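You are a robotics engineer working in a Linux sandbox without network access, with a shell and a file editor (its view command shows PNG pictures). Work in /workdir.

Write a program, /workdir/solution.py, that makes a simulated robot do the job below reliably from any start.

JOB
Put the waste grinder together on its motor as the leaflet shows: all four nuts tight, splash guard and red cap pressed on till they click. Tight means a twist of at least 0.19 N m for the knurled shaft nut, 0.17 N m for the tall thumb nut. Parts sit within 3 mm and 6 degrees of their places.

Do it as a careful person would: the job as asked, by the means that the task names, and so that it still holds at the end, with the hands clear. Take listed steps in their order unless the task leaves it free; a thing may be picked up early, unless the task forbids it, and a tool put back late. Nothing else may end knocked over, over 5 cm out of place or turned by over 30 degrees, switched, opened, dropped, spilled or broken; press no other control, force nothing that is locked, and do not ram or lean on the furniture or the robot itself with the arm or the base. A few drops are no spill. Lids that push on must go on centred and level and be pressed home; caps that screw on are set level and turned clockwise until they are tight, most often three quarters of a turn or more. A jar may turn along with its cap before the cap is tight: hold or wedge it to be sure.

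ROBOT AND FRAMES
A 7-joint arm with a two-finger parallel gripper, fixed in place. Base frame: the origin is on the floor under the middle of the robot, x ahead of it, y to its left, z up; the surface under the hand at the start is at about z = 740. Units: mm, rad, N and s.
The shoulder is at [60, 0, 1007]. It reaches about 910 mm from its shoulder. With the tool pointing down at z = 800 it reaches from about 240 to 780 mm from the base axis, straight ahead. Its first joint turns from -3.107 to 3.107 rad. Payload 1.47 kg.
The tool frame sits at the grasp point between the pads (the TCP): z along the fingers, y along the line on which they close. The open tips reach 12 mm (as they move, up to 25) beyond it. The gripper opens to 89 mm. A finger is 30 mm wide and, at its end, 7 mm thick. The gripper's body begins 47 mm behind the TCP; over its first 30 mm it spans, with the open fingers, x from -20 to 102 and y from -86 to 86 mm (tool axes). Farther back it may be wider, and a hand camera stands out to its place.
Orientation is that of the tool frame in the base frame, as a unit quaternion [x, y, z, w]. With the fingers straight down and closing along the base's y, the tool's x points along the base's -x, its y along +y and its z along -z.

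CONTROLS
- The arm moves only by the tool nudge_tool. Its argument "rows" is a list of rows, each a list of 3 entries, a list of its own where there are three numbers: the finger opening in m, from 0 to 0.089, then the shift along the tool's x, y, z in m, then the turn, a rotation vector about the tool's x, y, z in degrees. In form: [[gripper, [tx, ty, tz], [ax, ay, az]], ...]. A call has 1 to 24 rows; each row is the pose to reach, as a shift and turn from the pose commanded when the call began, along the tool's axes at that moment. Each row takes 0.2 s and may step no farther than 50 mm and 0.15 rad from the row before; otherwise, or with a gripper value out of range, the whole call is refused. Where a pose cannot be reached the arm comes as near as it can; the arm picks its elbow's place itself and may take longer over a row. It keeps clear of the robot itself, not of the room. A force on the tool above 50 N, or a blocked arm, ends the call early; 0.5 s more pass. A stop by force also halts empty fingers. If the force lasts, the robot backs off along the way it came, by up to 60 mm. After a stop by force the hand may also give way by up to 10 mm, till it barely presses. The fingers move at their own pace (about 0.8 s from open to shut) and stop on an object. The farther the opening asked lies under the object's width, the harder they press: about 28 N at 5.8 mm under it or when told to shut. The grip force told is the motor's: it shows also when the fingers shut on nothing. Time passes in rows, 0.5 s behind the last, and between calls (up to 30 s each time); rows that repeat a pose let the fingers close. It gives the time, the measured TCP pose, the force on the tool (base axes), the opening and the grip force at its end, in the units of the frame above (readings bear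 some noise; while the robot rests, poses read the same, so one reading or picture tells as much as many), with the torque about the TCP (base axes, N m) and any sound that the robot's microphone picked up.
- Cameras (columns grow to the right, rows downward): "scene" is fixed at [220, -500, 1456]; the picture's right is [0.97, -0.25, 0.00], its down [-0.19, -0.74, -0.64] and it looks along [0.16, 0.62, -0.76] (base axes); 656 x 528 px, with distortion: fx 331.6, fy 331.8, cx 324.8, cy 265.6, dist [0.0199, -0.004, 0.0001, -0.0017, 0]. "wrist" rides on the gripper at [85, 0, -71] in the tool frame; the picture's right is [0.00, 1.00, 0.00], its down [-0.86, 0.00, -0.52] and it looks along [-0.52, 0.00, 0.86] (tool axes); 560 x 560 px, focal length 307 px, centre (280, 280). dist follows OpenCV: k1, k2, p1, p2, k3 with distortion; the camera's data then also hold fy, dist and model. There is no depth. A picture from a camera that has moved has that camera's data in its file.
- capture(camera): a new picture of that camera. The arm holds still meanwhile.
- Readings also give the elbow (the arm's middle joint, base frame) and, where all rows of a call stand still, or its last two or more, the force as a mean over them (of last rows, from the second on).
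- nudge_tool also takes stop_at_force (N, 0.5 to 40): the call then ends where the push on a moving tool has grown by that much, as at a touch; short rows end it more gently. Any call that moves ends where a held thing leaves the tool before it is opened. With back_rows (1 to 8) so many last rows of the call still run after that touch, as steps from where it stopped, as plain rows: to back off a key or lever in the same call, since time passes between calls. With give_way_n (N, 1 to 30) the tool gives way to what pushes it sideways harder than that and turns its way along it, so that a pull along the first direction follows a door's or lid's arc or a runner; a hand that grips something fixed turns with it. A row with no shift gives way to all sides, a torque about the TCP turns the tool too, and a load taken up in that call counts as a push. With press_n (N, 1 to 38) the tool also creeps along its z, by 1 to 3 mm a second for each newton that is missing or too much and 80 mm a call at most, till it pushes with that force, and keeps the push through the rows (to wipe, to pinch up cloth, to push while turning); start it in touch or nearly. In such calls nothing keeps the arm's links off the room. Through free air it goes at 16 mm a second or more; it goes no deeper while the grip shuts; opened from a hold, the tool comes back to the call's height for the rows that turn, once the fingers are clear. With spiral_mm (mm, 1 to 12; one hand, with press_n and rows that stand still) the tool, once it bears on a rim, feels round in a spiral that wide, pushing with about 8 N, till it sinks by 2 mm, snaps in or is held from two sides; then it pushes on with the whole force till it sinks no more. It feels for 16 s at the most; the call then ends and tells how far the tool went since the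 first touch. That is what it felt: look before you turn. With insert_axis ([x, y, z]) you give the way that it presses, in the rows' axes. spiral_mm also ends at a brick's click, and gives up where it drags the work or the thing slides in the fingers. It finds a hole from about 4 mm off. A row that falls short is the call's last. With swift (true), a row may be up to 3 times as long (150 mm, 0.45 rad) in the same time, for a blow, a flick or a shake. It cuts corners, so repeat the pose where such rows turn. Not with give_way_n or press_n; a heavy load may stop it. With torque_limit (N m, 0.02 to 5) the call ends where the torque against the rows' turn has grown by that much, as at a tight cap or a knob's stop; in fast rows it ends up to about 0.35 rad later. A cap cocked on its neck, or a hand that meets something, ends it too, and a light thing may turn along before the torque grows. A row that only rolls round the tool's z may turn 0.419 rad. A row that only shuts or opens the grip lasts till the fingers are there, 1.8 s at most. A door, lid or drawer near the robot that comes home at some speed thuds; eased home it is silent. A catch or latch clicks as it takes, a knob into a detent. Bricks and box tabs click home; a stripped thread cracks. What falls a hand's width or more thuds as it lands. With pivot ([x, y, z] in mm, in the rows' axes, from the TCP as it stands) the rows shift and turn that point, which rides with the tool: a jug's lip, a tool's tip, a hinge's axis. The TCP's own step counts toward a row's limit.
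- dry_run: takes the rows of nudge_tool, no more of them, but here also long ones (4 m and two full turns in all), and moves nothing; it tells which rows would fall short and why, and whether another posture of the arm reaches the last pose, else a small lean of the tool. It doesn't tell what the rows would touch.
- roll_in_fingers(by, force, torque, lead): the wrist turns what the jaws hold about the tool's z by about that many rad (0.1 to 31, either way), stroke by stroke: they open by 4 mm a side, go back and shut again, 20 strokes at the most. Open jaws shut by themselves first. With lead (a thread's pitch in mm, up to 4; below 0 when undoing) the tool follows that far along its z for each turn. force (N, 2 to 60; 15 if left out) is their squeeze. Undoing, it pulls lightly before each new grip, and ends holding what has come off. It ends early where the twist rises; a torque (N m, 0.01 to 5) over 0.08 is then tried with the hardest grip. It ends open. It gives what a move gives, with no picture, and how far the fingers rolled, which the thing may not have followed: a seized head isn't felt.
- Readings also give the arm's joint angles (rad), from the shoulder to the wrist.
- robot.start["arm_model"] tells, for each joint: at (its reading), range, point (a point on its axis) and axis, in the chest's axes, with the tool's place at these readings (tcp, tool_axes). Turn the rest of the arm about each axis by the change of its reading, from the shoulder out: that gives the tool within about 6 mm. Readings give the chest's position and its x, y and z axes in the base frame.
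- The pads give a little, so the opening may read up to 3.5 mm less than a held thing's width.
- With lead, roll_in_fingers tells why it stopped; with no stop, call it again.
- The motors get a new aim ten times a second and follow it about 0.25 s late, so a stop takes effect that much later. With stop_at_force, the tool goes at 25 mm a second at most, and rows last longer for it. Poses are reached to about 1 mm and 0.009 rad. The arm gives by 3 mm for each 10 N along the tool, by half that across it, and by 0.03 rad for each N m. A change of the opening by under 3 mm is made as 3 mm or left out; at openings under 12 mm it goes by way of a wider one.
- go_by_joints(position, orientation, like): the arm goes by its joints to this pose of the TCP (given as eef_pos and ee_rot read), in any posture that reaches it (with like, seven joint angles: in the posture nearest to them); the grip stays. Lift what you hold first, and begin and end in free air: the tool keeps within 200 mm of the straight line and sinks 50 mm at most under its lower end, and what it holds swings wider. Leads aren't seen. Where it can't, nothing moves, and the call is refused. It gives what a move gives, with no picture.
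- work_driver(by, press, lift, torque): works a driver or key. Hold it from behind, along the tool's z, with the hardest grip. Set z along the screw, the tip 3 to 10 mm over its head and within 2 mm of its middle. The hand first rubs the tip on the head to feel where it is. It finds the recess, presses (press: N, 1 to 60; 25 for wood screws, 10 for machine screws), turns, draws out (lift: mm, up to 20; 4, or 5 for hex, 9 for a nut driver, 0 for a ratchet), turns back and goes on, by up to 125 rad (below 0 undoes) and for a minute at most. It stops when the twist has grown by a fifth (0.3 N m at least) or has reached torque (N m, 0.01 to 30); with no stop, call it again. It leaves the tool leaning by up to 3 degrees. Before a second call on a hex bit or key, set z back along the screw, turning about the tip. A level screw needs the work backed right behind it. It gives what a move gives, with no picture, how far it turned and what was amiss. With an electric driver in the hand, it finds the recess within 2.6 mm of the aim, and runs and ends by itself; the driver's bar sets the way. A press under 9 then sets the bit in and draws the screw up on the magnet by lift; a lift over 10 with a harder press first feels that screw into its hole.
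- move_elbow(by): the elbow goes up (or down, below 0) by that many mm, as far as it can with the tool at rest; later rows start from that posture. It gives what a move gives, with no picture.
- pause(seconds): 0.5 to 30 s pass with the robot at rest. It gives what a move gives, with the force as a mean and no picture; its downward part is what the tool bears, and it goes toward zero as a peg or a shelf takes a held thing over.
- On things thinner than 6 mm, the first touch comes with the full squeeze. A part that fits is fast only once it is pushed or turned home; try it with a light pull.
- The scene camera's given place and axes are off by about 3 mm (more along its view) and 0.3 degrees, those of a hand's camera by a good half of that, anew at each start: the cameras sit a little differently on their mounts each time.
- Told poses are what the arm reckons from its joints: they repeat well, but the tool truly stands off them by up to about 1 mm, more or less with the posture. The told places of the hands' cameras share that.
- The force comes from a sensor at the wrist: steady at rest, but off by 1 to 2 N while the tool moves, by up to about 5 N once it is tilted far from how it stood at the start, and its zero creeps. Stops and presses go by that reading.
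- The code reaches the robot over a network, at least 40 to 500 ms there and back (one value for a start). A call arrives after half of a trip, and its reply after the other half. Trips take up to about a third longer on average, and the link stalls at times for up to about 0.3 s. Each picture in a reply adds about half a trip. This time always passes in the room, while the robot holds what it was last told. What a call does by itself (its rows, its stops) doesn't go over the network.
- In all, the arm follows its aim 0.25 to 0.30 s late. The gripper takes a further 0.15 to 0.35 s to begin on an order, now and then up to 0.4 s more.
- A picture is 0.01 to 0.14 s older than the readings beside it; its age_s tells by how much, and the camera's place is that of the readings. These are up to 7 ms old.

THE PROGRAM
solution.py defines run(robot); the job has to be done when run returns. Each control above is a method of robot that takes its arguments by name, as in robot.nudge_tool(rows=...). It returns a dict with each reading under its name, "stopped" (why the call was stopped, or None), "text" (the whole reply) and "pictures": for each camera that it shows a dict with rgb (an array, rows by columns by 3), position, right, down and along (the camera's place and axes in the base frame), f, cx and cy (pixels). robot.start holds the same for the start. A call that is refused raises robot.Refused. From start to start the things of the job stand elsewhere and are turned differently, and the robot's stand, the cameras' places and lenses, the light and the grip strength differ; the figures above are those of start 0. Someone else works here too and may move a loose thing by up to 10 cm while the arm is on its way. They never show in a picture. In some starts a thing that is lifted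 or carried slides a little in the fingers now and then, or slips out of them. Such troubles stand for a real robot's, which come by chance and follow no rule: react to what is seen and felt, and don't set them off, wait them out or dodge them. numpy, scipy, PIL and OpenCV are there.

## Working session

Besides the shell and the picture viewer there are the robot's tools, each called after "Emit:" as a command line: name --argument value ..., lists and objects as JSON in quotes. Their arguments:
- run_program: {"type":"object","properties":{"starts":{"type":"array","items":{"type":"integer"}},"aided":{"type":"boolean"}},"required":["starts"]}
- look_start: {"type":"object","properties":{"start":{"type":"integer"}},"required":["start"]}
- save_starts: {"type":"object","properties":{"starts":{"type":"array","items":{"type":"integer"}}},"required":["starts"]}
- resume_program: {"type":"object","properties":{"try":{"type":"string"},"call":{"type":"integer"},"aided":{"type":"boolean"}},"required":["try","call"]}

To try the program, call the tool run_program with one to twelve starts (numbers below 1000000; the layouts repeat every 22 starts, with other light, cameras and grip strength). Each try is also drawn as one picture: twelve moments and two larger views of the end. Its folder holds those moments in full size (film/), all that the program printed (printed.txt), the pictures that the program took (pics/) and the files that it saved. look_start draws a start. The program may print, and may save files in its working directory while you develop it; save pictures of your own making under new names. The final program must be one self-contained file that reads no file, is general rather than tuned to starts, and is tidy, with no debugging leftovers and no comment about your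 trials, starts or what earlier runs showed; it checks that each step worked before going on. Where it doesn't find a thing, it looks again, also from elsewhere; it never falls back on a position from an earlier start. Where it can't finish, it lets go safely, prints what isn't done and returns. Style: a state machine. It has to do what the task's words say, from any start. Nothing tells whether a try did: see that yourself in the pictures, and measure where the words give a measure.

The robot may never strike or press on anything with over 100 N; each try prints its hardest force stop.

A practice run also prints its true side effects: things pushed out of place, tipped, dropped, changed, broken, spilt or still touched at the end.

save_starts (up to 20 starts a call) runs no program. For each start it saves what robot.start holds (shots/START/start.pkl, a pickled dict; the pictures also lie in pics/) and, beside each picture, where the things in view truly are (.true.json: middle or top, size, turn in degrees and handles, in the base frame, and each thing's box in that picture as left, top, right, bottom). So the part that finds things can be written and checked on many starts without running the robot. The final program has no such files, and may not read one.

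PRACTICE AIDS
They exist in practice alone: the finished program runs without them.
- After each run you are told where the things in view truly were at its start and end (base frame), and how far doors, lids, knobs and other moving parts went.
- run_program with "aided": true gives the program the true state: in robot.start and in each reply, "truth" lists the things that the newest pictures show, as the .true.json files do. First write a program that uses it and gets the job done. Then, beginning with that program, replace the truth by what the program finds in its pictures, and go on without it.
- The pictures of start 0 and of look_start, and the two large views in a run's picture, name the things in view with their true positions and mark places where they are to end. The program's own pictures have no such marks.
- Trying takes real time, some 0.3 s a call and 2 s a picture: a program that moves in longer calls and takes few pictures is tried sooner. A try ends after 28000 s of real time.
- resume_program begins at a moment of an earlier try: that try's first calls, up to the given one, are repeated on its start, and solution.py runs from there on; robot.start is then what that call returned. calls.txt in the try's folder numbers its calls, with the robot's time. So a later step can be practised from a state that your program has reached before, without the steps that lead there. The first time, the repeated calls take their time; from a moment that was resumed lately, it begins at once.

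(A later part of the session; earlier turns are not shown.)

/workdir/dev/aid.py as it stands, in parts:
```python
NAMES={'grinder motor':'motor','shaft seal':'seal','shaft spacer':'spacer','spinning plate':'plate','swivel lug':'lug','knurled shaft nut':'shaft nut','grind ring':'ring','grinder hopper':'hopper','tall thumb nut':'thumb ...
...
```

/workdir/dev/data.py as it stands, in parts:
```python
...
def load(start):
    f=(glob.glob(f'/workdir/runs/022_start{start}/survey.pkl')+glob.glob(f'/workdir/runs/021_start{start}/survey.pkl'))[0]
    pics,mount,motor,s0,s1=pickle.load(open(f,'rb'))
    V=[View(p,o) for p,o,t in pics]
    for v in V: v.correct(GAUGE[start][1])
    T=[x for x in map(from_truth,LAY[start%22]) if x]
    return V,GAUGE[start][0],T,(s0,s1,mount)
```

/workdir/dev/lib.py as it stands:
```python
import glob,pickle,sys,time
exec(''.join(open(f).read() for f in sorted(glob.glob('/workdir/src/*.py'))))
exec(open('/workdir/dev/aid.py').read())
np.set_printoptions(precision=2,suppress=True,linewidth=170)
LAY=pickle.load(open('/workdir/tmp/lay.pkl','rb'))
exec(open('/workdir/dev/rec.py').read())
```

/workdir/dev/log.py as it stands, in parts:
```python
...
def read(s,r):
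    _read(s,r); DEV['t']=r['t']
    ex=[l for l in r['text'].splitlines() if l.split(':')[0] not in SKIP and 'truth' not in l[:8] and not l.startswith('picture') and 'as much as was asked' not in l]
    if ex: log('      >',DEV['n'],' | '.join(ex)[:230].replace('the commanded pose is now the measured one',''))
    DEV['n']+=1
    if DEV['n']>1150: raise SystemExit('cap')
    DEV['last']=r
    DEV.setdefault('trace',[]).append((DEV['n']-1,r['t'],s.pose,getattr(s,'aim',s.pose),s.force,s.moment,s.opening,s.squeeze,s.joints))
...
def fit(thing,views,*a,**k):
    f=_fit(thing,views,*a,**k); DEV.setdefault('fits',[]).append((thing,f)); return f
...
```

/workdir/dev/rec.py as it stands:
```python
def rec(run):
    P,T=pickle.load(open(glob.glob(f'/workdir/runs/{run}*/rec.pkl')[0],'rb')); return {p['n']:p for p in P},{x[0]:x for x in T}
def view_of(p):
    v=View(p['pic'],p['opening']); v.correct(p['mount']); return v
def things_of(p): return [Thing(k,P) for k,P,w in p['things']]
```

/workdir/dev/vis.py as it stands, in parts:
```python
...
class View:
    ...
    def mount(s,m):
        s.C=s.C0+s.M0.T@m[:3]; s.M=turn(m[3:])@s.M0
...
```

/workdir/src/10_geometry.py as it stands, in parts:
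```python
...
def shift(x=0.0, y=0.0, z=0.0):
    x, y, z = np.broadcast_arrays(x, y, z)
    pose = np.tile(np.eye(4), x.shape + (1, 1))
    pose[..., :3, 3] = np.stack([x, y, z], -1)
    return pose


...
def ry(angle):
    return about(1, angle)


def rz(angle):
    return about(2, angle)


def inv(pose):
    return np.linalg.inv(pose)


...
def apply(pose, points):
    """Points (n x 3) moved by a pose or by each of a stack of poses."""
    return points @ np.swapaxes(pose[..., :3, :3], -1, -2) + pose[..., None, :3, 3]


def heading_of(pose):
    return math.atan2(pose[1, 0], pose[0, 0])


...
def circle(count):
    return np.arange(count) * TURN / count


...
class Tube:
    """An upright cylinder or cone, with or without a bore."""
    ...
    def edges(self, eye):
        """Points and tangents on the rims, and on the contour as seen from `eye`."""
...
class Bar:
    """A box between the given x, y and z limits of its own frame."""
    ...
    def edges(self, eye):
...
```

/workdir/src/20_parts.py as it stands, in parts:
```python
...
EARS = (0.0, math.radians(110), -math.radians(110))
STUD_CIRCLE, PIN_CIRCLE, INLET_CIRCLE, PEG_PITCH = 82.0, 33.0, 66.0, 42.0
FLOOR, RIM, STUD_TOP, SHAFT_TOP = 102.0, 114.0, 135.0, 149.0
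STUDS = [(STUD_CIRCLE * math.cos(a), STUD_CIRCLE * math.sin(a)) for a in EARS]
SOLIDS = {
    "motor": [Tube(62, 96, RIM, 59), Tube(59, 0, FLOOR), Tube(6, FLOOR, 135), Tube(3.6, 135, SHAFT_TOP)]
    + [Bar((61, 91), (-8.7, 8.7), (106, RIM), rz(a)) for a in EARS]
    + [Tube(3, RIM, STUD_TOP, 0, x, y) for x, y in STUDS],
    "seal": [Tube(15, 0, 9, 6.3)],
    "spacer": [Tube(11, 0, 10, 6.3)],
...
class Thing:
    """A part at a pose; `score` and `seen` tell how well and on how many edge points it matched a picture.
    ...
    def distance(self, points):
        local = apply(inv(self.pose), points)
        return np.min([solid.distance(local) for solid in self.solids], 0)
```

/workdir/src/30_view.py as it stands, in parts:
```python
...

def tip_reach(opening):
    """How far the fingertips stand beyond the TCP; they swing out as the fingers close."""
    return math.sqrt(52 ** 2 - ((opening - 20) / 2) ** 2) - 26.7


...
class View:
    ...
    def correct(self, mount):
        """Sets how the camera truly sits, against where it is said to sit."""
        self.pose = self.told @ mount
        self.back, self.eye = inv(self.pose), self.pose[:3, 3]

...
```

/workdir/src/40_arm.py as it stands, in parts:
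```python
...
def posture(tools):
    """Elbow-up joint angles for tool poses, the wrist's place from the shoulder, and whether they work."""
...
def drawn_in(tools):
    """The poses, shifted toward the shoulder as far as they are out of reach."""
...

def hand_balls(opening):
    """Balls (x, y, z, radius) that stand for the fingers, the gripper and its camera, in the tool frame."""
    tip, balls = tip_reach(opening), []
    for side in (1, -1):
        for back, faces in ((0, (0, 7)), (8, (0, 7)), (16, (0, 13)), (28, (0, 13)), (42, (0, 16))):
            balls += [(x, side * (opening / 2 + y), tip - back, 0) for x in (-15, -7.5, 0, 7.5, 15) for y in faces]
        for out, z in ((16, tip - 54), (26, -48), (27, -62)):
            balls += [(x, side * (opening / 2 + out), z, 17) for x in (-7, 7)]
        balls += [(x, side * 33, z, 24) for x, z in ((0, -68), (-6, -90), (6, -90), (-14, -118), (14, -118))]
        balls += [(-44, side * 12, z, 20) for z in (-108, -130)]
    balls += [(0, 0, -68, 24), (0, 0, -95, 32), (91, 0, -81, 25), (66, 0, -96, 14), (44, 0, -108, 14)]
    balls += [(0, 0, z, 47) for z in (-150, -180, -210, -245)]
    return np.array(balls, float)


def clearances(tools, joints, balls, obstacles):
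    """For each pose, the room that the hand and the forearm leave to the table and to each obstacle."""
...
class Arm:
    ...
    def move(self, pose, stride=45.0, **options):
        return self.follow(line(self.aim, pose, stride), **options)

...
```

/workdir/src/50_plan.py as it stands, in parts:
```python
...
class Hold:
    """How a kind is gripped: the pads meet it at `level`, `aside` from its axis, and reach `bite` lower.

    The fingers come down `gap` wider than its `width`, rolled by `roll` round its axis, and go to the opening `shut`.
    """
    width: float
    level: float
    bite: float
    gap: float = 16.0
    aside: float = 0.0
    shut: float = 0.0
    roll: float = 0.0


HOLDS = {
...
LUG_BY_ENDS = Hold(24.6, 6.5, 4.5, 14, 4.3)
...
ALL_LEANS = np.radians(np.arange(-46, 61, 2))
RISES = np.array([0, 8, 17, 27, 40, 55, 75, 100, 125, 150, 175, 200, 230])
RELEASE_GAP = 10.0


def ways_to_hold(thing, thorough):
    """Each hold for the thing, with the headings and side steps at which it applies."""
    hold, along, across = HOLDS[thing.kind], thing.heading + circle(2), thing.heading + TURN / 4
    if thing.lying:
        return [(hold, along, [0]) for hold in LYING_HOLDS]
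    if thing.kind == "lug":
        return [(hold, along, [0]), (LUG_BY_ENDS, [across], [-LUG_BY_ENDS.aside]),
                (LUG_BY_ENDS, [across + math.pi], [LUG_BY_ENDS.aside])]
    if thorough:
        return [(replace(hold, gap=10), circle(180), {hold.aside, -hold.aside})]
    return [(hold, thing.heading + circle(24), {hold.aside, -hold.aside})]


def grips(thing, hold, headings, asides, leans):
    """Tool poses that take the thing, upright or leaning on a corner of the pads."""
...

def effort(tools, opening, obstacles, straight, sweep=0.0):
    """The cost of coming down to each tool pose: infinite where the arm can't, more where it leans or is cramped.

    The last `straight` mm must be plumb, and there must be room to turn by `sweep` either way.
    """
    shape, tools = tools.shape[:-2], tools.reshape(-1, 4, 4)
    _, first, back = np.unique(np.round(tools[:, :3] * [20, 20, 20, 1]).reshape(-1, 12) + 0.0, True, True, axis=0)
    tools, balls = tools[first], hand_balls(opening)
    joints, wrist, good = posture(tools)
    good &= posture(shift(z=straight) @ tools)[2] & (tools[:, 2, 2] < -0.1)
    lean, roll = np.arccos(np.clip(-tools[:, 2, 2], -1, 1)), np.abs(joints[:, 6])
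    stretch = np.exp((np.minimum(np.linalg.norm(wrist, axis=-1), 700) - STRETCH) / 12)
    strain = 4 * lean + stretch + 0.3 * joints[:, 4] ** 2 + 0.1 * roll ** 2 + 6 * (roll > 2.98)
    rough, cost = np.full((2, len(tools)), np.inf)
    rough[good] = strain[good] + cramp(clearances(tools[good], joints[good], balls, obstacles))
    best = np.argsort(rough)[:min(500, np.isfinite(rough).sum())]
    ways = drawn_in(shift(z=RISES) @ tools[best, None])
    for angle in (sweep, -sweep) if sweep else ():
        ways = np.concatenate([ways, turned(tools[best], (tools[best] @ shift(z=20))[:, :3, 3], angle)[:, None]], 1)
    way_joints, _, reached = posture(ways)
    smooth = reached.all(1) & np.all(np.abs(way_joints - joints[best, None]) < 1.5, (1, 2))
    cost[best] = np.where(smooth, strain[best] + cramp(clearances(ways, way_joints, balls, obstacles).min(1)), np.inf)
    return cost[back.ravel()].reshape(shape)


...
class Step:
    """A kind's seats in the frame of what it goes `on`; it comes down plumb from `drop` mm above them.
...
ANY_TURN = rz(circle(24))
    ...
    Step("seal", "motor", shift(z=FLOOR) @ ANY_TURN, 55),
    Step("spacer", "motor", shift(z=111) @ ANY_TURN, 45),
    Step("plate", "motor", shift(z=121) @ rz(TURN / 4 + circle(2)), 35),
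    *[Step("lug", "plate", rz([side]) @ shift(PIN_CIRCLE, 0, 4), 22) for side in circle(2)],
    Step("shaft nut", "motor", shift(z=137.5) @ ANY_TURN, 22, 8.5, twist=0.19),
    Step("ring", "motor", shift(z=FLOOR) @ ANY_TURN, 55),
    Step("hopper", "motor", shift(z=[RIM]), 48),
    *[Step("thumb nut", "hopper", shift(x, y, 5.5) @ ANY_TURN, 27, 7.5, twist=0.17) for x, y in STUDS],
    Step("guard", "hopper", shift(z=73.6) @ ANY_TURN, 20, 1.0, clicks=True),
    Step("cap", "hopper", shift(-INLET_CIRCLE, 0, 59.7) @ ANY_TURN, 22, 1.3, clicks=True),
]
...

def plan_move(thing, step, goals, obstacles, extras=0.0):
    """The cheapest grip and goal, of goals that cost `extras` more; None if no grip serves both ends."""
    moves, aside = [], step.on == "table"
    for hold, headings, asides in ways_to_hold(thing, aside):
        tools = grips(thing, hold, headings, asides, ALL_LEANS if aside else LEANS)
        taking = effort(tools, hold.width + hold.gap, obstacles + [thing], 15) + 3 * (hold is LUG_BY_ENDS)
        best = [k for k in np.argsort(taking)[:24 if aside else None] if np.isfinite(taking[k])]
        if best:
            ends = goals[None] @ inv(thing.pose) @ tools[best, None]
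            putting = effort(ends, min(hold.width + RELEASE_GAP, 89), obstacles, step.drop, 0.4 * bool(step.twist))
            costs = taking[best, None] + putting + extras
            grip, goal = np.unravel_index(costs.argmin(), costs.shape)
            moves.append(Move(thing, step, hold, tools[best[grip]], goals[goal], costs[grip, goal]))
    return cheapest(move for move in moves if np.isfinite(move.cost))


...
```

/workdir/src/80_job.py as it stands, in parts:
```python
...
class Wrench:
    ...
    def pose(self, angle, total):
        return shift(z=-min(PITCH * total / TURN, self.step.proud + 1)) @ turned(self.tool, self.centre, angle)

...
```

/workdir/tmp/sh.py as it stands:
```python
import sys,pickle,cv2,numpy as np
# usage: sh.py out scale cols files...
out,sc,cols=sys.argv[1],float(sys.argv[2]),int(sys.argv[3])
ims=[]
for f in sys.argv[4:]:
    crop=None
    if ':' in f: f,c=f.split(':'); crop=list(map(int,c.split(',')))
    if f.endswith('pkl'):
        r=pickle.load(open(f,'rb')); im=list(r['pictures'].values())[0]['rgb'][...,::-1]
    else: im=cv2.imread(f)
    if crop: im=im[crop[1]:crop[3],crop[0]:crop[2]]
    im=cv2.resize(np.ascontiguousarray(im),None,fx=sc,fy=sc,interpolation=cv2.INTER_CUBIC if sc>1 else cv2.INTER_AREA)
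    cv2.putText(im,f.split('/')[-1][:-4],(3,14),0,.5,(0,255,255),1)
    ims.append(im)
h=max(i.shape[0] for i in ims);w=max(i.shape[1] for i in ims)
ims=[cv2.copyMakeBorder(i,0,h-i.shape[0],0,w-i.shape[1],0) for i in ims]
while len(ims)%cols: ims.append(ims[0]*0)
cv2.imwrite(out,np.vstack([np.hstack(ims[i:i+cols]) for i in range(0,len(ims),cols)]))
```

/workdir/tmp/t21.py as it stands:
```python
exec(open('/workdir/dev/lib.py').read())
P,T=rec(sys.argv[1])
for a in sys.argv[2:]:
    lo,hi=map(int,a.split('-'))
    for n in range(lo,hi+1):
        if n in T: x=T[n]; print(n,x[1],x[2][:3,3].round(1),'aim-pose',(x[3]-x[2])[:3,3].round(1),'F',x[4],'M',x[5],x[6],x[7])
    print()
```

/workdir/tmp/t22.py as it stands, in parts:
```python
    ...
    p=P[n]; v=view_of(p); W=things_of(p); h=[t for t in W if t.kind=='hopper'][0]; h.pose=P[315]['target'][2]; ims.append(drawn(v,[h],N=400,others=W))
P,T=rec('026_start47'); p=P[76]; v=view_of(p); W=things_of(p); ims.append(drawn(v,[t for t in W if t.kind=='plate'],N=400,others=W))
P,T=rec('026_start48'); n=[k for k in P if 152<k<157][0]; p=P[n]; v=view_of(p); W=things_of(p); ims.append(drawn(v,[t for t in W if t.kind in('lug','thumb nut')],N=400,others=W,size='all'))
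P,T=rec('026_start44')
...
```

```bash
cd /workdir; cat > tmp/u1.py <<'E'
exec(open('/workdir/dev/lib.py').read())
def near(run,n,kinds,pn):
    P,T=rec(run); x=T[n]; tool=x[2]
    p=P[max(k for k in P if k<=pn)]
    print(run,n,'open',x[6],'F tool',tool[:3,:3].T@x[4],'M tool',tool[:3,:3].T@x[5],'z',tool[2,3], 'aim-pose',(inv(tool)@x[3])[:3,3])
    for k,Pz,w in p['things']:
        if k in kinds:
            t=Thing(k,Pz)
            for s in t.solids:
                pts=apply(inv(tool)@Pz,s.edges(s.middle)[0])
                print('  ',k,'x',pts[:,0].min().round(1),pts[:,0].max().round(1),'y',pts[:,1].min().round(1),pts[:,1].max().round(1),'z',pts[:,2].min().round(1),pts[:,2].max().round(1))
    if p['target']:
        t=Thing(*p['target'][:2]); print('  target',apply(inv(tool)@t.pose,np.zeros((1,3))))
near('026_start47',78,['plate'],77)
near('026_start47',111,['plate'],110)
near('026_start48',155,['motor','plate','lug'],155)
near('026_start48',156,['none'],155)
print(tip_reach(37.7),tip_reach(30),tip_reach(26))
E
python3 tmp/u1.py; python3 tmp/t21.py 026_start47 75-80; python3 tmp/t21.py 026_start48 152-158; grep -n ' 7[678] ' runs/026_start47/log.txt | head
```

```text
026_start47 78 open 37.7 F tool [-0.57  0.8  -5.1 ] M tool [ 0.09 -0.03 -0.03] z 773.7 aim-pose [ -0.63   0.24 -12.94]
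   plate x -53.4 50.6 y -53.3 50.7 z 29.4 34.1
   plate x -14.4 11.7 y -14.3 11.6 z 17.2 29.8
   plate x -4.0 2.5 y -37.5 -31.1 z 17.2 29.8
   plate x -5.2 1.3 y 28.5 34.9 z 17.2 29.8
  target [[-1.42 -1.33 33.75]]
026_start47 111 open 37.7 F tool [-0.3 -0.1 -0.3] M tool [-0.04  0.04  0.  ] z 773.7 aim-pose [ -0.63  -0.17 -12.91]
   plate x -52.9 51.1 y -52.0 52.0 z 29.8 33.8
   plate x -13.9 12.1 y -13.0 12.9 z 17.3 29.8
   plate x -4.2 2.2 y -36.2 -29.8 z 17.3 29.8
   plate x -4.0 2.4 y 29.8 36.2 z 17.3 29.8
  target [[-0.93 -0.02 33.79]]
026_start48 155 open 30.0 F tool [-0.26 -1.36 -1.31] M tool [-0.14  0.01  0.01] z 810.4 aim-pose [  -0.15    0.93 -133.66]
   lug x -8.6 7.5 y -8.8 7.3 z 59.3 70.5
   lug x -17.2 -6.5 y -6.1 4.6 z 59.3 70.4
   motor x -50.0 74.0 y 65.0 189.1 z -43.0 -23.8
   motor x -47.2 71.0 y 67.1 186.0 z -30.9 72.1
   motor x 6.0 18.1 y 121.1 133.2 z -63.5 -30.3
   motor x 8.5 15.7 y 123.8 131.0 z -77.4 -63.4
   motor x -11.6 10.5 y 185.8 218.3 z -41.9 -33.6
   motor x 70.4 103.1 y 102.0 124.6 z -42.4 -34.3
   motor x -71.4 -36.7 y 74.6 104.6 z -43.0 -34.7
   motor x -4.5 1.5 y 205.0 211.1 z -62.7 -41.7
   motor x 89.7 95.7 y 109.3 115.4 z -63.4 -42.3
   motor x -62.3 -56.3 y 83.8 89.9 z -63.9 -42.9
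   plate x -40.0 64.0 y 75.5 179.5 z -53.9 -48.9
   plate x -1.0 25.0 y 114.5 140.6 z -66.0 -53.3
   plate x 41.4 47.8 y 129.2 135.6 z -65.8 -53.2
   plate x -23.8 -17.5 y 119.5 125.9 z -66.0 -53.5
   lug x 36.7 52.6 y 124.4 140.4 z -64.3 -53.2
   lug x 49.8 61.8 y 128.0 140.1 z -64.3 -53.2
  target [[-0.57 -0.84 70.39]]
026_start48 156 open 38.6 F tool [-0.74 -7.24  0.36] M tool [-0.33  0.07 -0.02] z 808.0 aim-pose [ 0.44  3.75 -2.38]
  target [[ 0.25  3.14 68.01]]
24.541365126233703 25.059057178430134 25.21338940966964
75 141.9 [444.4 -55.3 806.1] aim-pose [  0.2  -0.3 137.4] F [-0.3  0.   0.7] M [ 0.   -0.04  0.02] 37.7 0.0
77 143.5 [445.1 -56.5 786.1] aim-pose [-0.5  0.9 20.6] F [ 0.2 -0.1  0. ] M [0.01 0.04 0.01] 37.7 0.0
78 144.8 [445.8 -56.9 773.7] aim-pose [-0.7 -0.2 12.9] F [-0.6 -0.8  5.1] M [0.09 0.03 0.03] 37.7 0.0
79 146.4 [445.5 -56.8 773.2] aim-pose [-0.4 -0.3 -1.6] F [-0.2 -0.1 -0.6] M [0.01 0.04 0.01] 46.8 0.0
80 148.6 [444.9 -57.  943. ] aim-pose [   0.2   -0.1 -171.4] F [0.1 0.2 0.4] M [-0.04  0.03  0.01] 47.6 0.0

152 294.1 [ 434.7  442.4 1026.5] aim-pose [ 0.8 -0.  -0.5] F [-0.4  0.1  0.1] M [-0.01 -0.03 -0.02] 30.0 0.1
153 297.3 [371.  216.6 943.7] aim-pose [ 64.5 225.8  82.3] F [-0.1  0.   0.2] M [ 0.01 -0.01  0.02] 30.0 0.0
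155 304.6 [370.9 216.4 810.4] aim-pose [ -0.2  -0.5 133.7] F [-1.3 -0.5  1.3] M [ 0.03 -0.14 -0.01] 30.0 0.0
156 306.1 [367.3 215.3 808. ] aim-pose [3.6 1.1 2.4] F [-7.  -2.  -0.4] M [ 0.13 -0.31  0.02] 38.6 0.0
157 308.2 [371.5 216.5 943.3] aim-pose [  -0.6   -0.1 -132.9] F [-0.2 -0.5  0.2] M [ 0.07 -0.02  0.01] 40.2 0.0
158 310.6 [ 388.5   98.5 1026. ] aim-pose [-17.6 117.9 -82.3] F [-0.7 -0.1  0.1] M [ 0.01 -0.08 -0.01] 40.2 0.0

18:  77 grip     TROUBLE Trouble('the fingers met something by the plate') open 37.7 sq 0.0 F [-0.6 -0.8  5.1]
```

```bash
cd /workdir
python3 - <<'E'
import re
def sub(f,a,b,n=1):
    s=open(f).read(); assert s.count(a)>=1,(f,a); open(f,'w').write(s.replace(a,b) if n==0 else s.replace(a,b,n))
sub('src/30_view.py','''    return math.sqrt(52 ** 2 - ((opening - 20) / 2) ** 2) - 26.7''','''    return 55 * math.cos(knuckle_angle(opening)) - 29.7''')
sub('src/30_view.py','''def tip_reach(opening):''','''def knuckle_angle(opening):
    """How far the links that carry the fingers are swung out."""
    return math.asin((opening / 2 - 9) / 55)


def tip_reach(opening):''')
sub('src/40_arm.py','''    tip, balls = tip_reach(opening), []
    for side in (1, -1):
        for back, faces in ((0, (0, 7)), (8, (0, 7)), (16, (0, 13)), (28, (0, 13)), (42, (0, 16))):
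            balls += [(x, side * (opening / 2 + y), tip - back, 0) for x in (-15, -7.5, 0, 7.5, 15) for y in faces]
        for out, z in ((16, tip - 54), (26, -48), (27, -62)):
            balls += [(x, side * (opening / 2 + out), z, 17) for x in (-7, 7)]
''','''    tip, balls = tip_reach(opening), []
    for side in (1, -1):
        for back in (0, 4, 9, 16, 25, 35, 46):
            faces = opening / 2 + np.array([0, 7 + 0.43 * back])
            balls += [(x, side * y, tip - back, 0) for x in (-15, -7.5, 0, 7.5, 15) for y in faces]
        for length, skew in ((53, -0.3), (53, -0.05), (49, 0.2), (48, 0.45), (32, 0.45)):
            angle = knuckle_angle(opening) + skew
            balls += [(x, side * (35 + length * math.sin(angle)), length * math.cos(angle) - 91, 12) for x in (-9, 0, 9)]
''')
E
cat tmp/t15.py; cat > tmp/u2.py <<'E'
exec(open('/workdir/dev/lib.py').read())
import matplotlib
E
python3 -c "import matplotlib" 2>&1; ls runs/026_start44/film | head -20; python3 -c "
from PIL import Image; import glob
for f in sorted(glob.glob('runs/026_start44/film/*'))[:2]: print(Image.open(f).size)"
```

```text
exec(open('/workdir/dev/lib.py').read())
for s in map(int,sys.argv[1:]):
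    W=pickle.load(open(f'tmp/world{s}.pkl','rb')); B=W[0].pose
    T=[x for x in map(from_truth,LAY[s%22]) if x and x.kind not in('thumb nut','motor','holder')]+[w for w in W if w.kind in('thumb nut','holder') and w.score>.4]
    room=[W[1],Thing('easel',W[1].pose),Thing('room',B)]; built=[W[0]]; out=[]; t0=time.time()
    def f(m): return '%s%d/%.0f'%(m.step.on[0].upper()+'e'*(m.hold is LUG_BY_ENDS)+'r'*bool(m.hold.roll),round(math.degrees(math.asin(m.tool[2,0]))),m.cost)
    def base(st): return [b for b in built+T if b.kind==st.on][0].pose
    for st in LEAFLET:
        o=[]
        for k in range(5):
            things=[t for t in T if t.kind==st.kind]
            if not things: o.append('none'); break
            def obs(t): return [x for x in T if x is not t]+built+room
            def park(t):
                g,e=free_places(t,B,obs(t),outward(t.pose[:3,3])+math.pi if t.lying else heading_of(base(st)@st.seats[0]))
                return plan_move(t,Step(t.kind,'table',g,20),g,obs(t),e)
            m=cheapest(plan_move(t,st,base(st)@st.seats,obs(t)) for t in things if not t.lying) or cheapest(plan_move(t,STAND_UP,base(STAND_UP)@STAND_UP.seats,obs(t)) for t in things if t.lying) or cheapest(map(park,things))
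            if not m: o.append('--'); T.remove(things[0]); built.append(Thing(st.kind,base(st)@st.seats[0])); break
            o.append(f(m)); m.thing.pose=m.goal
            if m.step is st: T.remove(m.thing); built.append(m.thing); break
        if len(o)>1 or not m or m.cost>9 or abs(m.tool[2,0])>.2: out.append(st.kind[:3]+':'+','.join(o).replace(',M0/3','').replace(',M0/2',''))
    print(s%22,' '.join(out),'%.0fs'%(time.time()-t0))
Traceback (most recent call last):
  File "<string>", line 1, in <module>
    import matplotlib
ModuleNotFoundError: No module named 'matplotlib'
00_0s.png
01_37s.png
02_106s.png
03_153s.png
04_223s.png
05_314s.png
06_438s.png
07_615s.png
08_847s.png
09_990s.png
10_1157s.png
11_1345s.png
(640, 400)
(640, 400)
```

```bash
cd /workdir; python3 tmp/sh.py tmp/a.png 1 3 runs/026_start48/film/0[3-8]*.png; cat > tmp/u2.py <<'E'
exec(open('/workdir/dev/lib.py').read())
for run,n,pn in (('026_start47',78,77),('026_start47',111,110),('026_start48',155,155),('026_start48',156,155)):
    P,T=rec(run); x=T[n]; p=P[max(k for k in P if k<=pn)]; th=things_of(p)
    r=clearances(x[2][None],x[8][None],hand_balls(x[6]),th)[0]
    print(run,n,[(t.kind,round(float(v),1)) for t,v in zip(th,r[2:]) if v<8])
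b=hand_balls(89); print((np.abs(b[:,1])+b[:,3]).max(),len(b))
E
python3 tmp/u2.py
```

```text
026_start47 78 [('plate', 1.3)]
026_start47 111 [('plate', 1.9)]
026_start48 155 [('motor', -3.2), ('plate', 3.1)]
026_start48 156 [('motor', -3.4), ('plate', 3.5)]
90.84434133031553 193
```

View /workdir/tmp/a.png

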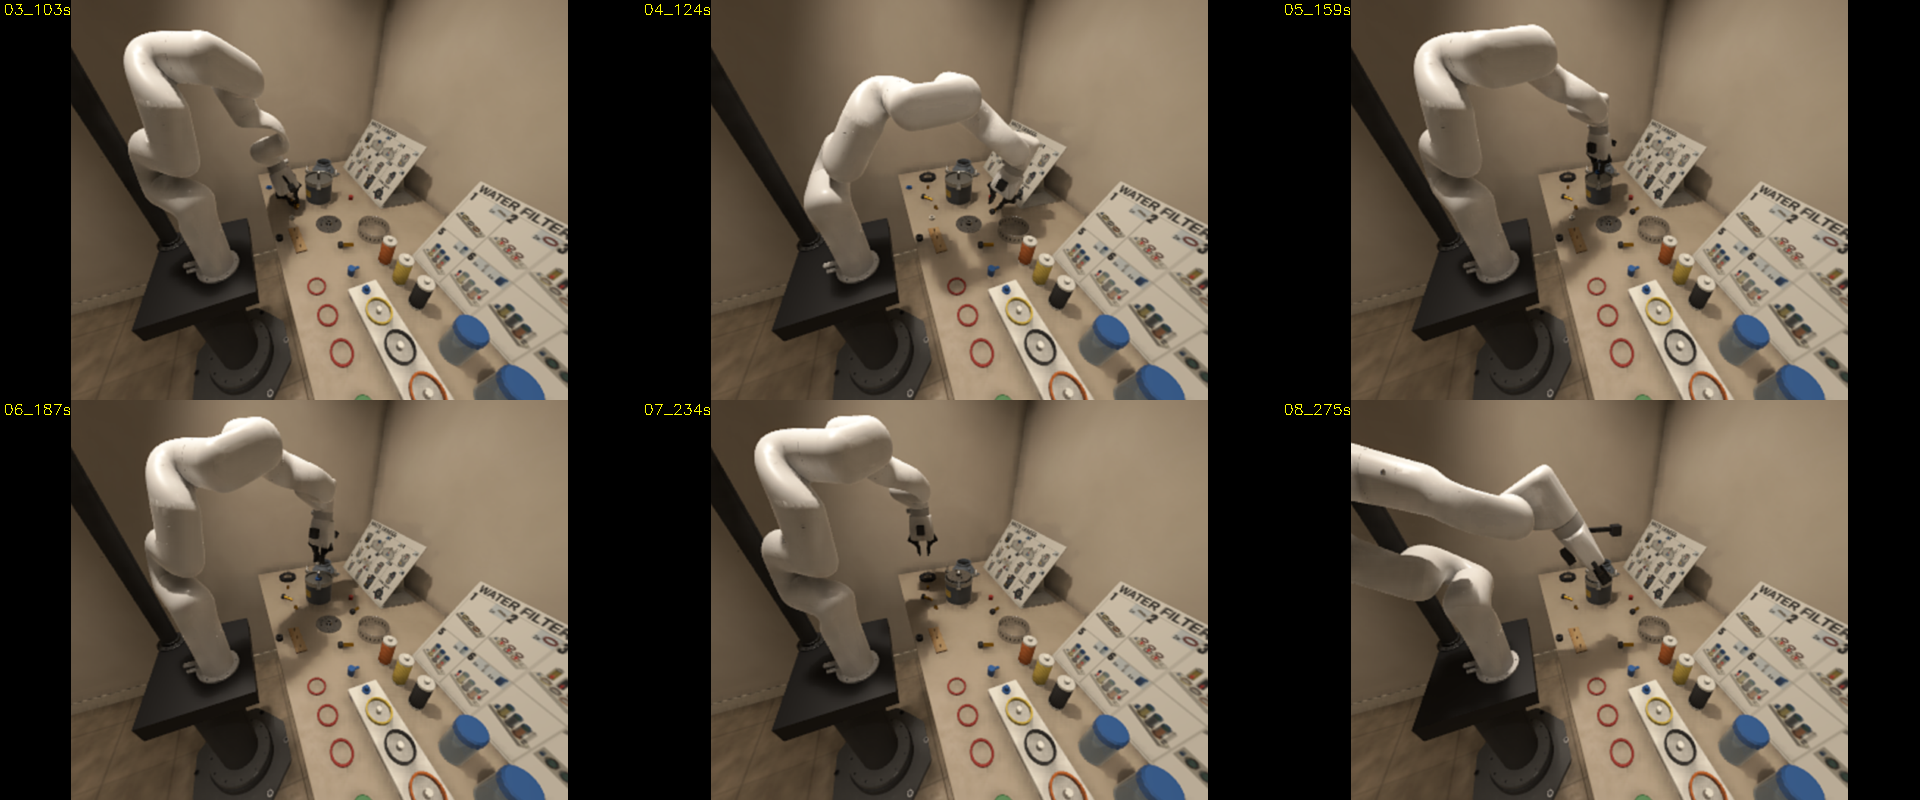

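```bash
cd /workdir; sed -i 's/- 91, 12) for x in (-9, 0, 9)/- 91, 11) for x in (-9, 0, 9)/' src/40_arm.py; cat > tmp/u3.py <<'E'
exec(open('/workdir/dev/lib.py').read())
def motor(FL,RI,ST,SH):
    return ([Tube(62, 96, RI, 59), Tube(59, 0, FL), Tube(6, FL, 135), Tube(3.6, 135, SH)]
    + [Bar((61, 91), (-8.7, 8.7), (106, RI), rz(a)) for a in EARS]
    + [Tube(3, RI, ST, 0, x, y) for x, y in STUDS])
R={r:rec(r)[0] for r in ('026_start44','026_start46','026_start47','026_start48')}
for dims in ((102,114,135,149),(103,115,135,149),(103,115,136,148),(103,114.5,135,148),(102,113,134,148)):
    SOLIDS['motor']=motor(*dims); out=[];E=[]
    for r,P in R.items():
        g=[p for p in P.values() if p['state']=='find_motor'][-3:]
        m0=[p for p in P.values() if p['state']=='survey'][0]; M=[Thing(k,Q) for k,Q,w in m0['things'] if k=='motor'][0]
        V=[view_of(p) for p in g]; mount=np.eye(4)
        for w in (6,3,3): M=fit(M,V,window=w,mount=mount)
        out.append('%.3f z%.1f'%(M.score,mount[2,3]))
        ns=sorted(P)
        for a,b in zip(ns,ns[1:]):
            p=P[a]
            if p['state']=='approach' and P[b]['state']=='grip' and p['target'][0] in('seal','spacer','shaft nut','cap','ring'):
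                v=view_of(p); v.correct(mount); t=fit(Thing(*p['target'][:2]),[v],window=8)
                c=[x for x in p['truth'] if NAMES.get(x['name'])==t.kind][0]
                E.append((inv(p['tool'])[:3,:3]@np.r_[t.pose[:2,3]-c['centre'][:2],0])[:2])
    print(dims,out,np.mean(E,0),np.std(E,0),len(E))
E
python3 tmp/u3.py
```

```text
(102, 114, 135, 149) ['0.622 z2.0', '0.582 z2.0', '0.639 z-2.1', '0.651 z-1.0'] [ 1.12 -0.11] [0.64 0.54] 17
(103, 115, 135, 149) ['0.619 z1.3', '0.575 z1.3', '0.638 z-2.9', '0.651 z-1.9'] [ 0.58 -0.22] [0.61 0.57] 17
(103, 115, 136, 148) ['0.622 z1.3', '0.578 z1.3', '0.640 z-2.9', '0.655 z-1.9'] [ 0.57 -0.19] [0.6  0.55] 17
(103, 114.5, 135, 148) ['0.618 z1.7', '0.576 z1.7', '0.633 z-2.5', '0.643 z-1.4'] [ 0.86 -0.06] [0.6  0.51] 17
(102, 113, 134, 148) ['0.561 z1.5', '0.518 z1.2', '0.614 z-1.1', '0.626 z-0.0'] [1.25 0.06] [0.87 0.56] 17
```

```bash
cd /workdir; cat > dev/ed.py <<'E'
def sub(f,a,b,n=1):
    import glob
    f=glob.glob('/workdir/src/'+f+'*')[0] if f[0].isdigit() else f
    s=open(f).read(); assert s.count(a)>=1,(f,a); open(f,'w').write(s.replace(a,b) if n==0 else s.replace(a,b,n))
E
python3 - <<'E'
exec(open('/workdir/dev/ed.py').read())
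sub('20','102.0, 114.0, 135.0, 149.0','103.0, 115.0, 136.0, 148.0')
sub('20','Tube(62, 96, RIM, 59)','Tube(62, 97, RIM, 59)')
sub('20','(106, RIM)','(107, RIM)')
sub('50','shift(z=111) @ ANY_TURN','shift(z=112) @ ANY_TURN')
sub('50','shift(z=121) @ rz','shift(z=122) @ rz')
sub('50','shift(PIN_CIRCLE, 0, 4), 22','shift(PIN_CIRCLE, 0, 3), 22')
sub('50','shift(z=137.5) @ ANY_TURN, 22, 8.5','shift(z=138) @ ANY_TURN, 22, 7.5')
sub('50','Step("thumb nut", "hopper", shift(x, y, 5.5)','Step("thumb nut", "motor", shift(x, y, 120)')
sub('50','shift(z=73.6)','shift(z=72.6)')
sub('50','0, 59.7)','0, 58.7)')

# the planner's knowledge: obstacles and tool poses that went wrong
sub('50','''def effort(tools, opening, obstacles, straight, sweep=0.0):
    """The cost of coming down to each tool pose: infinite where the arm can't, more where it leans or is cramped.

    The last `straight` mm must be plumb, and there must be room to turn by `sweep` either way.
    """''','''def distrust(tools, mishaps):
    """The cost of being like the tool poses at which something went wrong."""
    cost = np.zeros(tools.shape[:-2])
    for mishap in mishaps:
        step = inv(mishap) @ tools
        near = np.linalg.norm(step[..., :3, 3], axis=-1) < 30
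        cost += 6 * near * step[..., 1, 1] ** 20 * (1 + step[..., 2, 2] ** 60)
    return cost


def effort(tools, opening, obstacles, straight, sweep=0.0):
    """The cost of coming down to each tool pose: infinite where the arm can't, more where it leans or is cramped.

    The last `straight` mm must be plumb, and there must be room to turn by `sweep` either way.
    """''')
sub('50','''def plan_move(thing, step, goals, obstacles, extras=0.0):''','''def plan_move(thing, step, goals, obstacles, mishaps, extras=0.0):''')
sub('50','''obstacles + [thing], 15) + 3 * (hold is LUG_BY_ENDS)
''','''obstacles + [thing], 15) + 3 * (hold is LUG_BY_ENDS)
        taking += distrust(tools, mishaps)
''')
sub('50','''costs = taking[best, None] + putting + extras''','''costs = taking[best, None] + putting + distrust(ends, mishaps) + extras''')
sub('50','''if np.isfinite(move.cost))''','''if move.cost < COSTLY)''')
sub('50','''RELEASE_GAP = 10.0
''','''RELEASE_GAP = 10.0
COSTLY = 32.0
''')
E
sed -i 's/g,obs(t),e)/g,obs(t),[],e)/; s/\.seats,obs(t))/.seats,obs(t),[])/g' tmp/t15.py
(python3 tmp/t15.py 22 23 24 25 26 27 28 29 30 31 32 > tmp/o1.txt 2>&1 &) ; python3 tmp/t15.py 33 34 35 36 37 38 39 40 41 42 > tmp/o2.txt 2>&1; sleep 30; cat tmp/o1.txt tmp/o2.txt
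```

```text
Still running in the background as job /tmp/bash_jobs.1000/3b0b11606191 (pid 5871).
```

```bash
cd /workdir; sleep 20; cat tmp/o1.txt tmp/o2.txt
```

```text
0 thu:H23/8 thu:H23/8 thu:H23/8 74s
1 spa:-- rin:M23/10 thu:H23/8,M16/4 thu:H-16/8 thu:Hr-15/15 37s
2 lug:P0/9 thu:H23/8 thu:H38/8 thu:H38/9 83s
3 lug:P0/9 lug:P0/9 thu:H23/8 thu:H-8/8 59s
4 lug:-- thu:H23/7 thu:Hr-7/11 thu:Tr-43/0,H-8/8 58s
5 lug:P0/9 sha:M16/6 rin:M38/12 thu:H23/8,M16/4 thu:H-8/10 thu:H-23/10 52s
6 thu:H0/8 thu:H0/9 thu:Hr29/12 57s
7 lug:P-8/13 hop:M16/5 thu:H30/8 thu:H23/8 thu:H-23/8 cap:H-16/7 84s
8 thu:H23/8 thu:H0/8 thu:T0/-8,H-8/9 79s
9 thu:H0/8 thu:H0/8 thu:Hr-15/11 cap:H-16/6 48s
10 lug:P0/9 thu:H0/8 thu:H0/9 thu:Tr-10/-3,H-8/8 27s
11 hop:M38/9 thu:H23/8,M16/4 thu:H23/8 thu:H-23/10 50s
12 thu:H38/8 thu:H0/11 thu:Hr0/14 45s
13 lug:P0/9 lug:P-16/11 thu:H0/9 thu:Hr0/11 thu:H38/12 62s
14 lug:P0/9 lug:P0/9 sha:M-16/6 thu:H23/8 thu:H0/10 thu:T-2/-8,H-8/9 cap:H-16/7 68s
15 lug:T-6/-5,P0/8 lug:Te-6/-3,P16/17 thu:H-8/8 thu:T8/-1,H23/7 thu:Tr-31/2,H23/7 cap:H-23/7 86s
16 lug:P0/10 hop:M16/5 thu:H-30/8 thu:H0/9 thu:Hr0/12 cap:H-23/7 51s
17 lug:P8/11 thu:H23/7 thu:H23/8 thu:H30/10 84s
18 spa:M-23/10 lug:P-16/10 thu:H23/8 thu:H23/8 thu:Hr-29/11 70s
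19 spa:M8/11 thu:H38/8 thu:H23/8 thu:Hr-15/14 47s
20 lug:P-8/10 lug:Te-6/4,P0/8 thu:H23/8 thu:H0/9 thu:Hr-15/11 61s
```

```bash
cd /workdir; cat > tmp/u4.py <<'E'
exec(open('/workdir/dev/lib.py').read())
for s,kind in ((23,'spacer'),(26,'lug')):
    W=pickle.load(open(f'tmp/world{s}.pkl','rb')); B=W[0].pose
    T=[x for x in map(from_truth,LAY[s%22]) if x and x.kind not in('thumb nut','motor','holder')]+[w for w in W if w.kind in('thumb nut','holder') and w.score>.4]
    room=[W[1],Thing('easel',W[1].pose),Thing('room',B)]; built=[W[0]]
    print('motor',B[:2,3],math.degrees(heading_of(B)))
    for t in T:
        if t.kind!=kind: continue
        obs=[x for x in T if x is not t]+built+room
        print(kind,t.pose[:2,3],'bench',(inv(B)@t.pose)[:2,3],'yaw',math.degrees(t.heading),[(o.kind,round(o.distance(t.skin).min())) for o in obs if o.distance(t.skin).min()<70])
        for hold,headings,asides in ways_to_hold(t,True):
            tools=grips(t,hold,headings,asides,ALL_LEANS); j,_,good=posture(tools); tools=tools[good]; j=j[good]
            r=clearances(tools,j,hand_balls(hold.width+hold.gap),obs+[t]); m=r[:,1:].min(1); 
            for k in np.argsort(-m)[:3]:
                print('   room %.1f head %d lean %d'%(m[k],math.degrees(heading_of(tools[k]@ry(math.pi))),math.degrees(math.asin(tools[k][2,0]))),[(n,round(v,1)) for n,v in zip(['table','col']+[o.kind for o in obs+[t]],r[k]) if v<8], effort(tools[k:k+1],hold.width+hold.gap,obs+[t],15))
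E
python3 tmp/u4.py
```

```text
motor [455.18 525.36] 44.95412601509315
spacer [545. 661.] bench [159.4   32.53] yaw 12.0 [('leaflet', 41)]
   room 3.3 head 8 lean -44 [('table', np.float64(0.6)), ('motor', np.float64(3.3)), ('spacer', np.float64(5.0))] [inf]
   room 3.3 head -172 lean 44 [('table', np.float64(2.3)), ('motor', np.float64(3.3)), ('spacer', np.float64(5.0))] [inf]
   room 3.0 head -172 lean 45 [('table', np.float64(2.3)), ('motor', np.float64(3.0)), ('spacer', np.float64(5.0))] [inf]
motor [493.44 249.3 ] 0.03847333188432719
lug [371.3  214.44] bench [-122.16  -34.78] yaw -81.0 [('spacer', 47), ('thumb nut', 43), ('thumb nut', -1), ('motor', 61)]
   room 0.5 head -81 lean 59 [('table', np.float64(2.2)), ('thumb nut', np.float64(0.5)), ('lug', np.float64(7.0))] [inf]
   room 0.3 head -81 lean 58 [('table', np.float64(2.2)), ('thumb nut', np.float64(0.3)), ('lug', np.float64(7.1))] [inf]
   room 0.2 head -81 lean 56 [('table', np.float64(2.2)), ('thumb nut', np.float64(0.2)), ('lug', np.float64(7.1))] [inf]
   room -12.9 head -171 lean 4 [('table', np.float64(2.9)), ('thumb nut', np.float64(-4.7)), ('motor', np.float64(-12.9)), ('lug', np.float64(7.0))] [inf]
   room -16.2 head -171 lean 2 [('table', np.float64(2.9)), ('thumb nut', np.float64(-5.0)), ('motor', np.float64(-16.2)), ('lug', np.float64(7.0))] [inf]
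   room -19.8 head -171 lean 0 [('table', np.float64(2.9)), ('thumb nut', np.float64(-5.3)), ('motor', np.float64(-19.8)), ('lug', np.float64(7.0))] [inf]
   room -4.7 head 8 lean -4 [('table', np.float64(2.9)), ('thumb nut', np.float64(-4.7)), ('lug', np.float64(7.0))] [inf]
   room -5.0 head 8 lean 8 [('table', np.float64(2.9)), ('thumb nut', np.float64(-5.0)), ('motor', np.float64(-4.9)), ('lug', np.float64(7.0))] [inf]
   room -5.0 head 8 lean -2 [('table', np.float64(2.9)), ('thumb nut', np.float64(-5.0)), ('lug', np.float64(7.0))] [inf]
lug [375.76 384.67] bench [-117.59  135.45] yaw 74.0 [('guard', 42)]
   room 7.3 head -106 lean 12 [('table', np.float64(2.3)), ('lug', np.float64(7.3))] [2.27]
   room 7.3 head 73 lean -12 [('table', np.float64(2.3)), ('lug', np.float64(7.3))] [2.83]
   room 7.3 head 73 lean 12 [('table', np.float64(2.3)), ('lug', np.float64(7.3))] [2.95]
   room 7.0 head -16 lean -38 [('table', np.float64(2.7)), ('lug', np.float64(7.0))] [5.42]
   room 7.0 head -16 lean -26 [('table', np.float64(2.8)), ('lug', np.float64(7.0))] [3.61]
   room 7.0 head -16 lean -18 [('table', np.float64(2.8)), ('lug', np.float64(7.0))] [2.99]
   room 7.0 head 163 lean 22 [('table', np.float64(2.8)), ('lug', np.float64(7.0))] [3.49]
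   room 7.0 head 163 lean -22 [('table', np.float64(2.8)), ('lug', np.float64(7.0))] [inf]
   room 7.0 head 163 lean -18 [('table', np.float64(2.8)), ('lug', np.float64(7.0))] [inf]
```

```bash
cd /workdir; cat > tmp/u4.py <<'E'
exec(open('/workdir/dev/lib.py').read())
s,kind=23,'spacer'
W=pickle.load(open(f'tmp/world{s}.pkl','rb')); B=W[0].pose
T=[x for x in map(from_truth,LAY[s%22]) if x and x.kind not in('thumb nut','motor','holder')]+[w for w in W if w.kind in('thumb nut','holder') and w.score>.4]
room=[W[1],Thing('easel',W[1].pose),Thing('room',B)]; built=[W[0]]
t=[t for t in T if t.kind==kind][0]
obs=[x for x in T if x is not t]+built+room
for hold,headings,asides in ways_to_hold(t,True):
    tools=grips(t,hold,headings,asides,ALL_LEANS); j,w,good=posture(tools); tools=tools[good]; j=j[good]; w=w[good]
    balls=hand_balls(hold.width+hold.gap)
    r=clearances(tools,j,balls,obs+[t]); m=r[:,1:].min(1); print(len(m))
    for k in np.argsort(-m)[:40:3]:
        ways=drawn_in(shift(z=RISES)@tools[k]); wj,_,ok=posture(ways)
        rr=clearances(ways,wj,balls,obs+[t])
        d=built[0].distance(apply(tools[k],balls[:,:3]))-balls[:,3]
        print('room %.1f head %d lean %d'%(m[k],math.degrees(heading_of(tools[k]@ry(math.pi))),math.degrees(math.asin(tools[k][2,0]))),'wr %.0f'%np.linalg.norm(w[k]),j[k][4:],ok.all(),rr.min(1)[:6].round(1),balls[d.argmin()].round(),'tab %.1f'%r[k,0])
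E
python3 tmp/u4.py
```

```text
794
room 3.3 head 8 lean -44 wr 645 [-0.86  0.82 -1.71] True [  0.6   3.3   0.4  -3.7 -10.7  -6.7] [  14.  -33. -118.   24.] tab 0.6
room 3.0 head 8 lean -45 wr 643 [-0.93  0.8  -1.65] True [-3.9  3.   2.5 -3.  -9.7 -5.8] [  14.  -33. -118.   24.] tab -3.9
room 0.6 head -170 lean 42 wr 644 [-0.81  0.79  1.36] True [  0.6   0.7  -2.7  -4.8 -10.6  -8.4] [ -14.   33. -118.   24.] tab 2.3
room -0.0 head 10 lean -44 wr 641 [-0.88  0.77 -1.71] True [ -0.   -0.   -1.3  -4.2 -11.1  -9.2] [  14.  -33. -118.   24.] tab 0.6
room -0.5 head -170 lean 45 wr 639 [-0.95  0.75  1.5 ] True [-0.5 -0.5 -0.1 -2.9 -9.6 -8.5] [ -14.   33. -118.   24.] tab 2.3
room -0.8 head -170 lean 50 wr 636 [-1.09  0.74  1.62] True [ -0.8  -0.9  -0.9  -0.3 -12.2  -8.4] [ -14.   33. -118.   24.] tab 2.3
room -1.6 head -176 lean 54 wr 645 [-1.11  0.89  1.69] True [-1.6  5.  10.   4.9 -3.1 -1.1] [ -9.  61. -51.  11.] tab 2.2
room -2.4 head 11 lean -42 wr 640 [-0.82  0.74 -1.78] True [-2.4 -2.3 -3.5 -5.9 -9.6 -8.5] [  14.  -33. -118.   24.] tab 2.3
room -2.9 head 13 lean -38 wr 643 [-0.69  0.76 -1.93] True [-2.9 -1.2 -1.9 -7.2 -9.6 -5.4] [  14.  -33. -118.   24.] tab 2.3
room -3.1 head -170 lean 52 wr 634 [-1.15  0.74  1.68] True [ -3.1  -1.   -1.   -0.8 -11.7  -8.8] [ -14.   33. -118.   24.] tab 2.3
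room -3.3 head 15 lean -36 wr 644 [-0.62  0.75 -2.02] True [-3.3 -2.7 -2.3 -8.3 -8.2 -3.4] [  14.  -33. -118.   24.] tab 2.3
room -3.5 head -174 lean 54 wr 641 [-1.15  0.84  1.71] True [-3.5  3.4  7.1  3.8 -5.7 -2.9] [  14.   33. -118.   24.] tab 2.2
room -4.2 head -166 lean 39 wr 640 [-0.76  0.72  1.28] True [-4.2 -3.5 -2.7 -7.8 -8.1 -6.9] [ -14.   33. -118.   24.] tab 2.3
room -4.5 head -168 lean 52 wr 631 [-1.18  0.69  1.69] True [ -4.5  -4.9  -4.9  -4.6 -11.7 -10.3] [ -14.   33. -118.   24.] tab 2.3
```

```bash
cd /workdir; python3 - <<'E'
exec(open('/workdir/dev/ed.py').read())
sub('40','''def hand_balls(opening):''','''def raised(tools, heights, slant=False):
    """Poses within reach at heights over tool poses; with `slant` they first back off along the fingers."""
    back = np.minimum(1.5 * np.asarray(heights), 100) * slant
    return drawn_in(shift(z=heights + back * tools[..., 2, 2]) @ tools @ shift(z=-back))


def hand_balls(opening):''')
sub('50','''    The fingers come down `gap` wider than its `width`, rolled by `roll` round its axis, and go to the opening `shut`.
''','''    The fingers come down `gap` wider than its `width`, rolled by `roll` round its axis, plumb or on a `slant`,
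    and go to the opening `shut`.
''')
sub('50','''    roll: float = 0.0
''','''    roll: float = 0.0
    slant: bool = False
''')
sub('50','''        return [(replace(hold, gap=10), circle(180), {hold.aside, -hold.aside})]''','''        return [(replace(hold, gap=10, slant=slant), circle(180), {hold.aside, -hold.aside}) for slant in (False, True)]''')
sub('50','obstacles, straight, sweep=0.0):','obstacles, straight, sweep=0.0, slant=False):')
sub('50','ways = drawn_in(shift(z=RISES) @ tools[best, None])','ways = raised(tools[best, None], RISES, slant)')
sub('50','''obstacles + [thing], 15) + 3 * (hold is LUG_BY_ENDS)
        taking += distrust(tools, mishaps)''','''obstacles + [thing], 15, slant=hold.slant)
        taking += distrust(tools, mishaps) + 3 * (hold is LUG_BY_ENDS or hold.slant)''')
E
cat > tmp/u4.py <<'E'
exec(open('/workdir/dev/lib.py').read())
s,kind=23,'spacer'
W=pickle.load(open(f'tmp/world{s}.pkl','rb')); B=W[0].pose
T=[x for x in map(from_truth,LAY[s%22]) if x and x.kind not in('thumb nut','motor','holder')]+[w for w in W if w.kind in('thumb nut','holder') and w.score>.4]
room=[W[1],Thing('easel',W[1].pose),Thing('room',B)]; built=[W[0]]
t=[t for t in T if t.kind==kind][0]
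obs=[x for x in T if x is not t]+built+room
hold,headings,asides=ways_to_hold(t,True)[1]
tools=grips(t,hold,headings,asides,ALL_LEANS); j,w,good=posture(tools); tools=tools[good]; j=j[good]; w=w[good]
balls=hand_balls(hold.width+hold.gap)
r=clearances(tools,j,balls,obs+[t]); m=r[:,1:].min(1); names=['table','col']+[o.kind for o in obs+[t]]
mm=r[:,names.index('motor')]
for k in list(np.argsort(-m)[:3])+list(np.argsort(-mm)[:8]):
    ways=raised(tools[k],RISES,True); wj,_,ok=posture(ways)
    rr=clearances(ways,wj,balls,obs+[t])
    print('head %d lean %d'%(math.degrees(heading_of(tools[k]@ry(math.pi))),math.degrees(math.asin(tools[k][2,0]))),'wr %.0f'%np.linalg.norm(w[k]),ok.all(),rr[:,names.index('motor')][:8].round(),[(n,round(float(v),1)) for n,v in zip(names,r[k]) if v<8])
E
python3 tmp/u4.py
```

```text
head 8 lean -44 wr 645 True [  3.   3.   3.  -2. -10. -10.   8.  26.] [('table', 0.6), ('motor', 3.3), ('spacer', 5.0)]
head -172 lean 44 wr 645 True [  3.   3.   3.  -2. -10. -10.   8.  26.] [('table', 2.3), ('motor', 3.3), ('spacer', 5.0)]
head -172 lean 45 wr 643 True [  3.   3.   2.  -3. -11. -12.   7.  25.] [('table', 2.3), ('motor', 3.0), ('spacer', 5.0)]
head 8 lean -44 wr 645 True [  3.   3.   3.  -2. -10. -10.   8.  26.] [('table', 0.6), ('motor', 3.3), ('spacer', 5.0)]
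head -172 lean 44 wr 645 True [  3.   3.   3.  -2. -10. -10.   8.  26.] [('table', 2.3), ('motor', 3.3), ('spacer', 5.0)]
head -172 lean 45 wr 643 True [  3.   3.   2.  -3. -11. -12.   7.  25.] [('table', 2.3), ('motor', 3.0), ('spacer', 5.0)]
head 8 lean -45 wr 643 True [  3.   3.   2.  -3. -11. -12.   7.  25.] [('table', -3.9), ('motor', 3.0), ('spacer', 5.0)]
head -174 lean 48 wr 645 True [ 2.  7.  2. -2. -8. -8.  7. 28.] [('table', 2.3), ('motor', 2.3), ('spacer', 5.0)]
head -172 lean 48 wr 641 True [  2.   3.   1.  -4. -11. -12.   6.  25.] [('table', 2.3), ('motor', 1.8), ('spacer', 5.0)]
head -170 lean 42 wr 644 True [  1.  -1.   2.  -2. -11.  -8.   8.  25.] [('table', 2.3), ('motor', 0.6), ('spacer', 5.0)]
head 10 lean -42 wr 644 True [  1.  -1.   2.  -2. -11.  -8.   8.  25.] [('table', 2.3), ('motor', 0.6), ('spacer', 5.0)]
```

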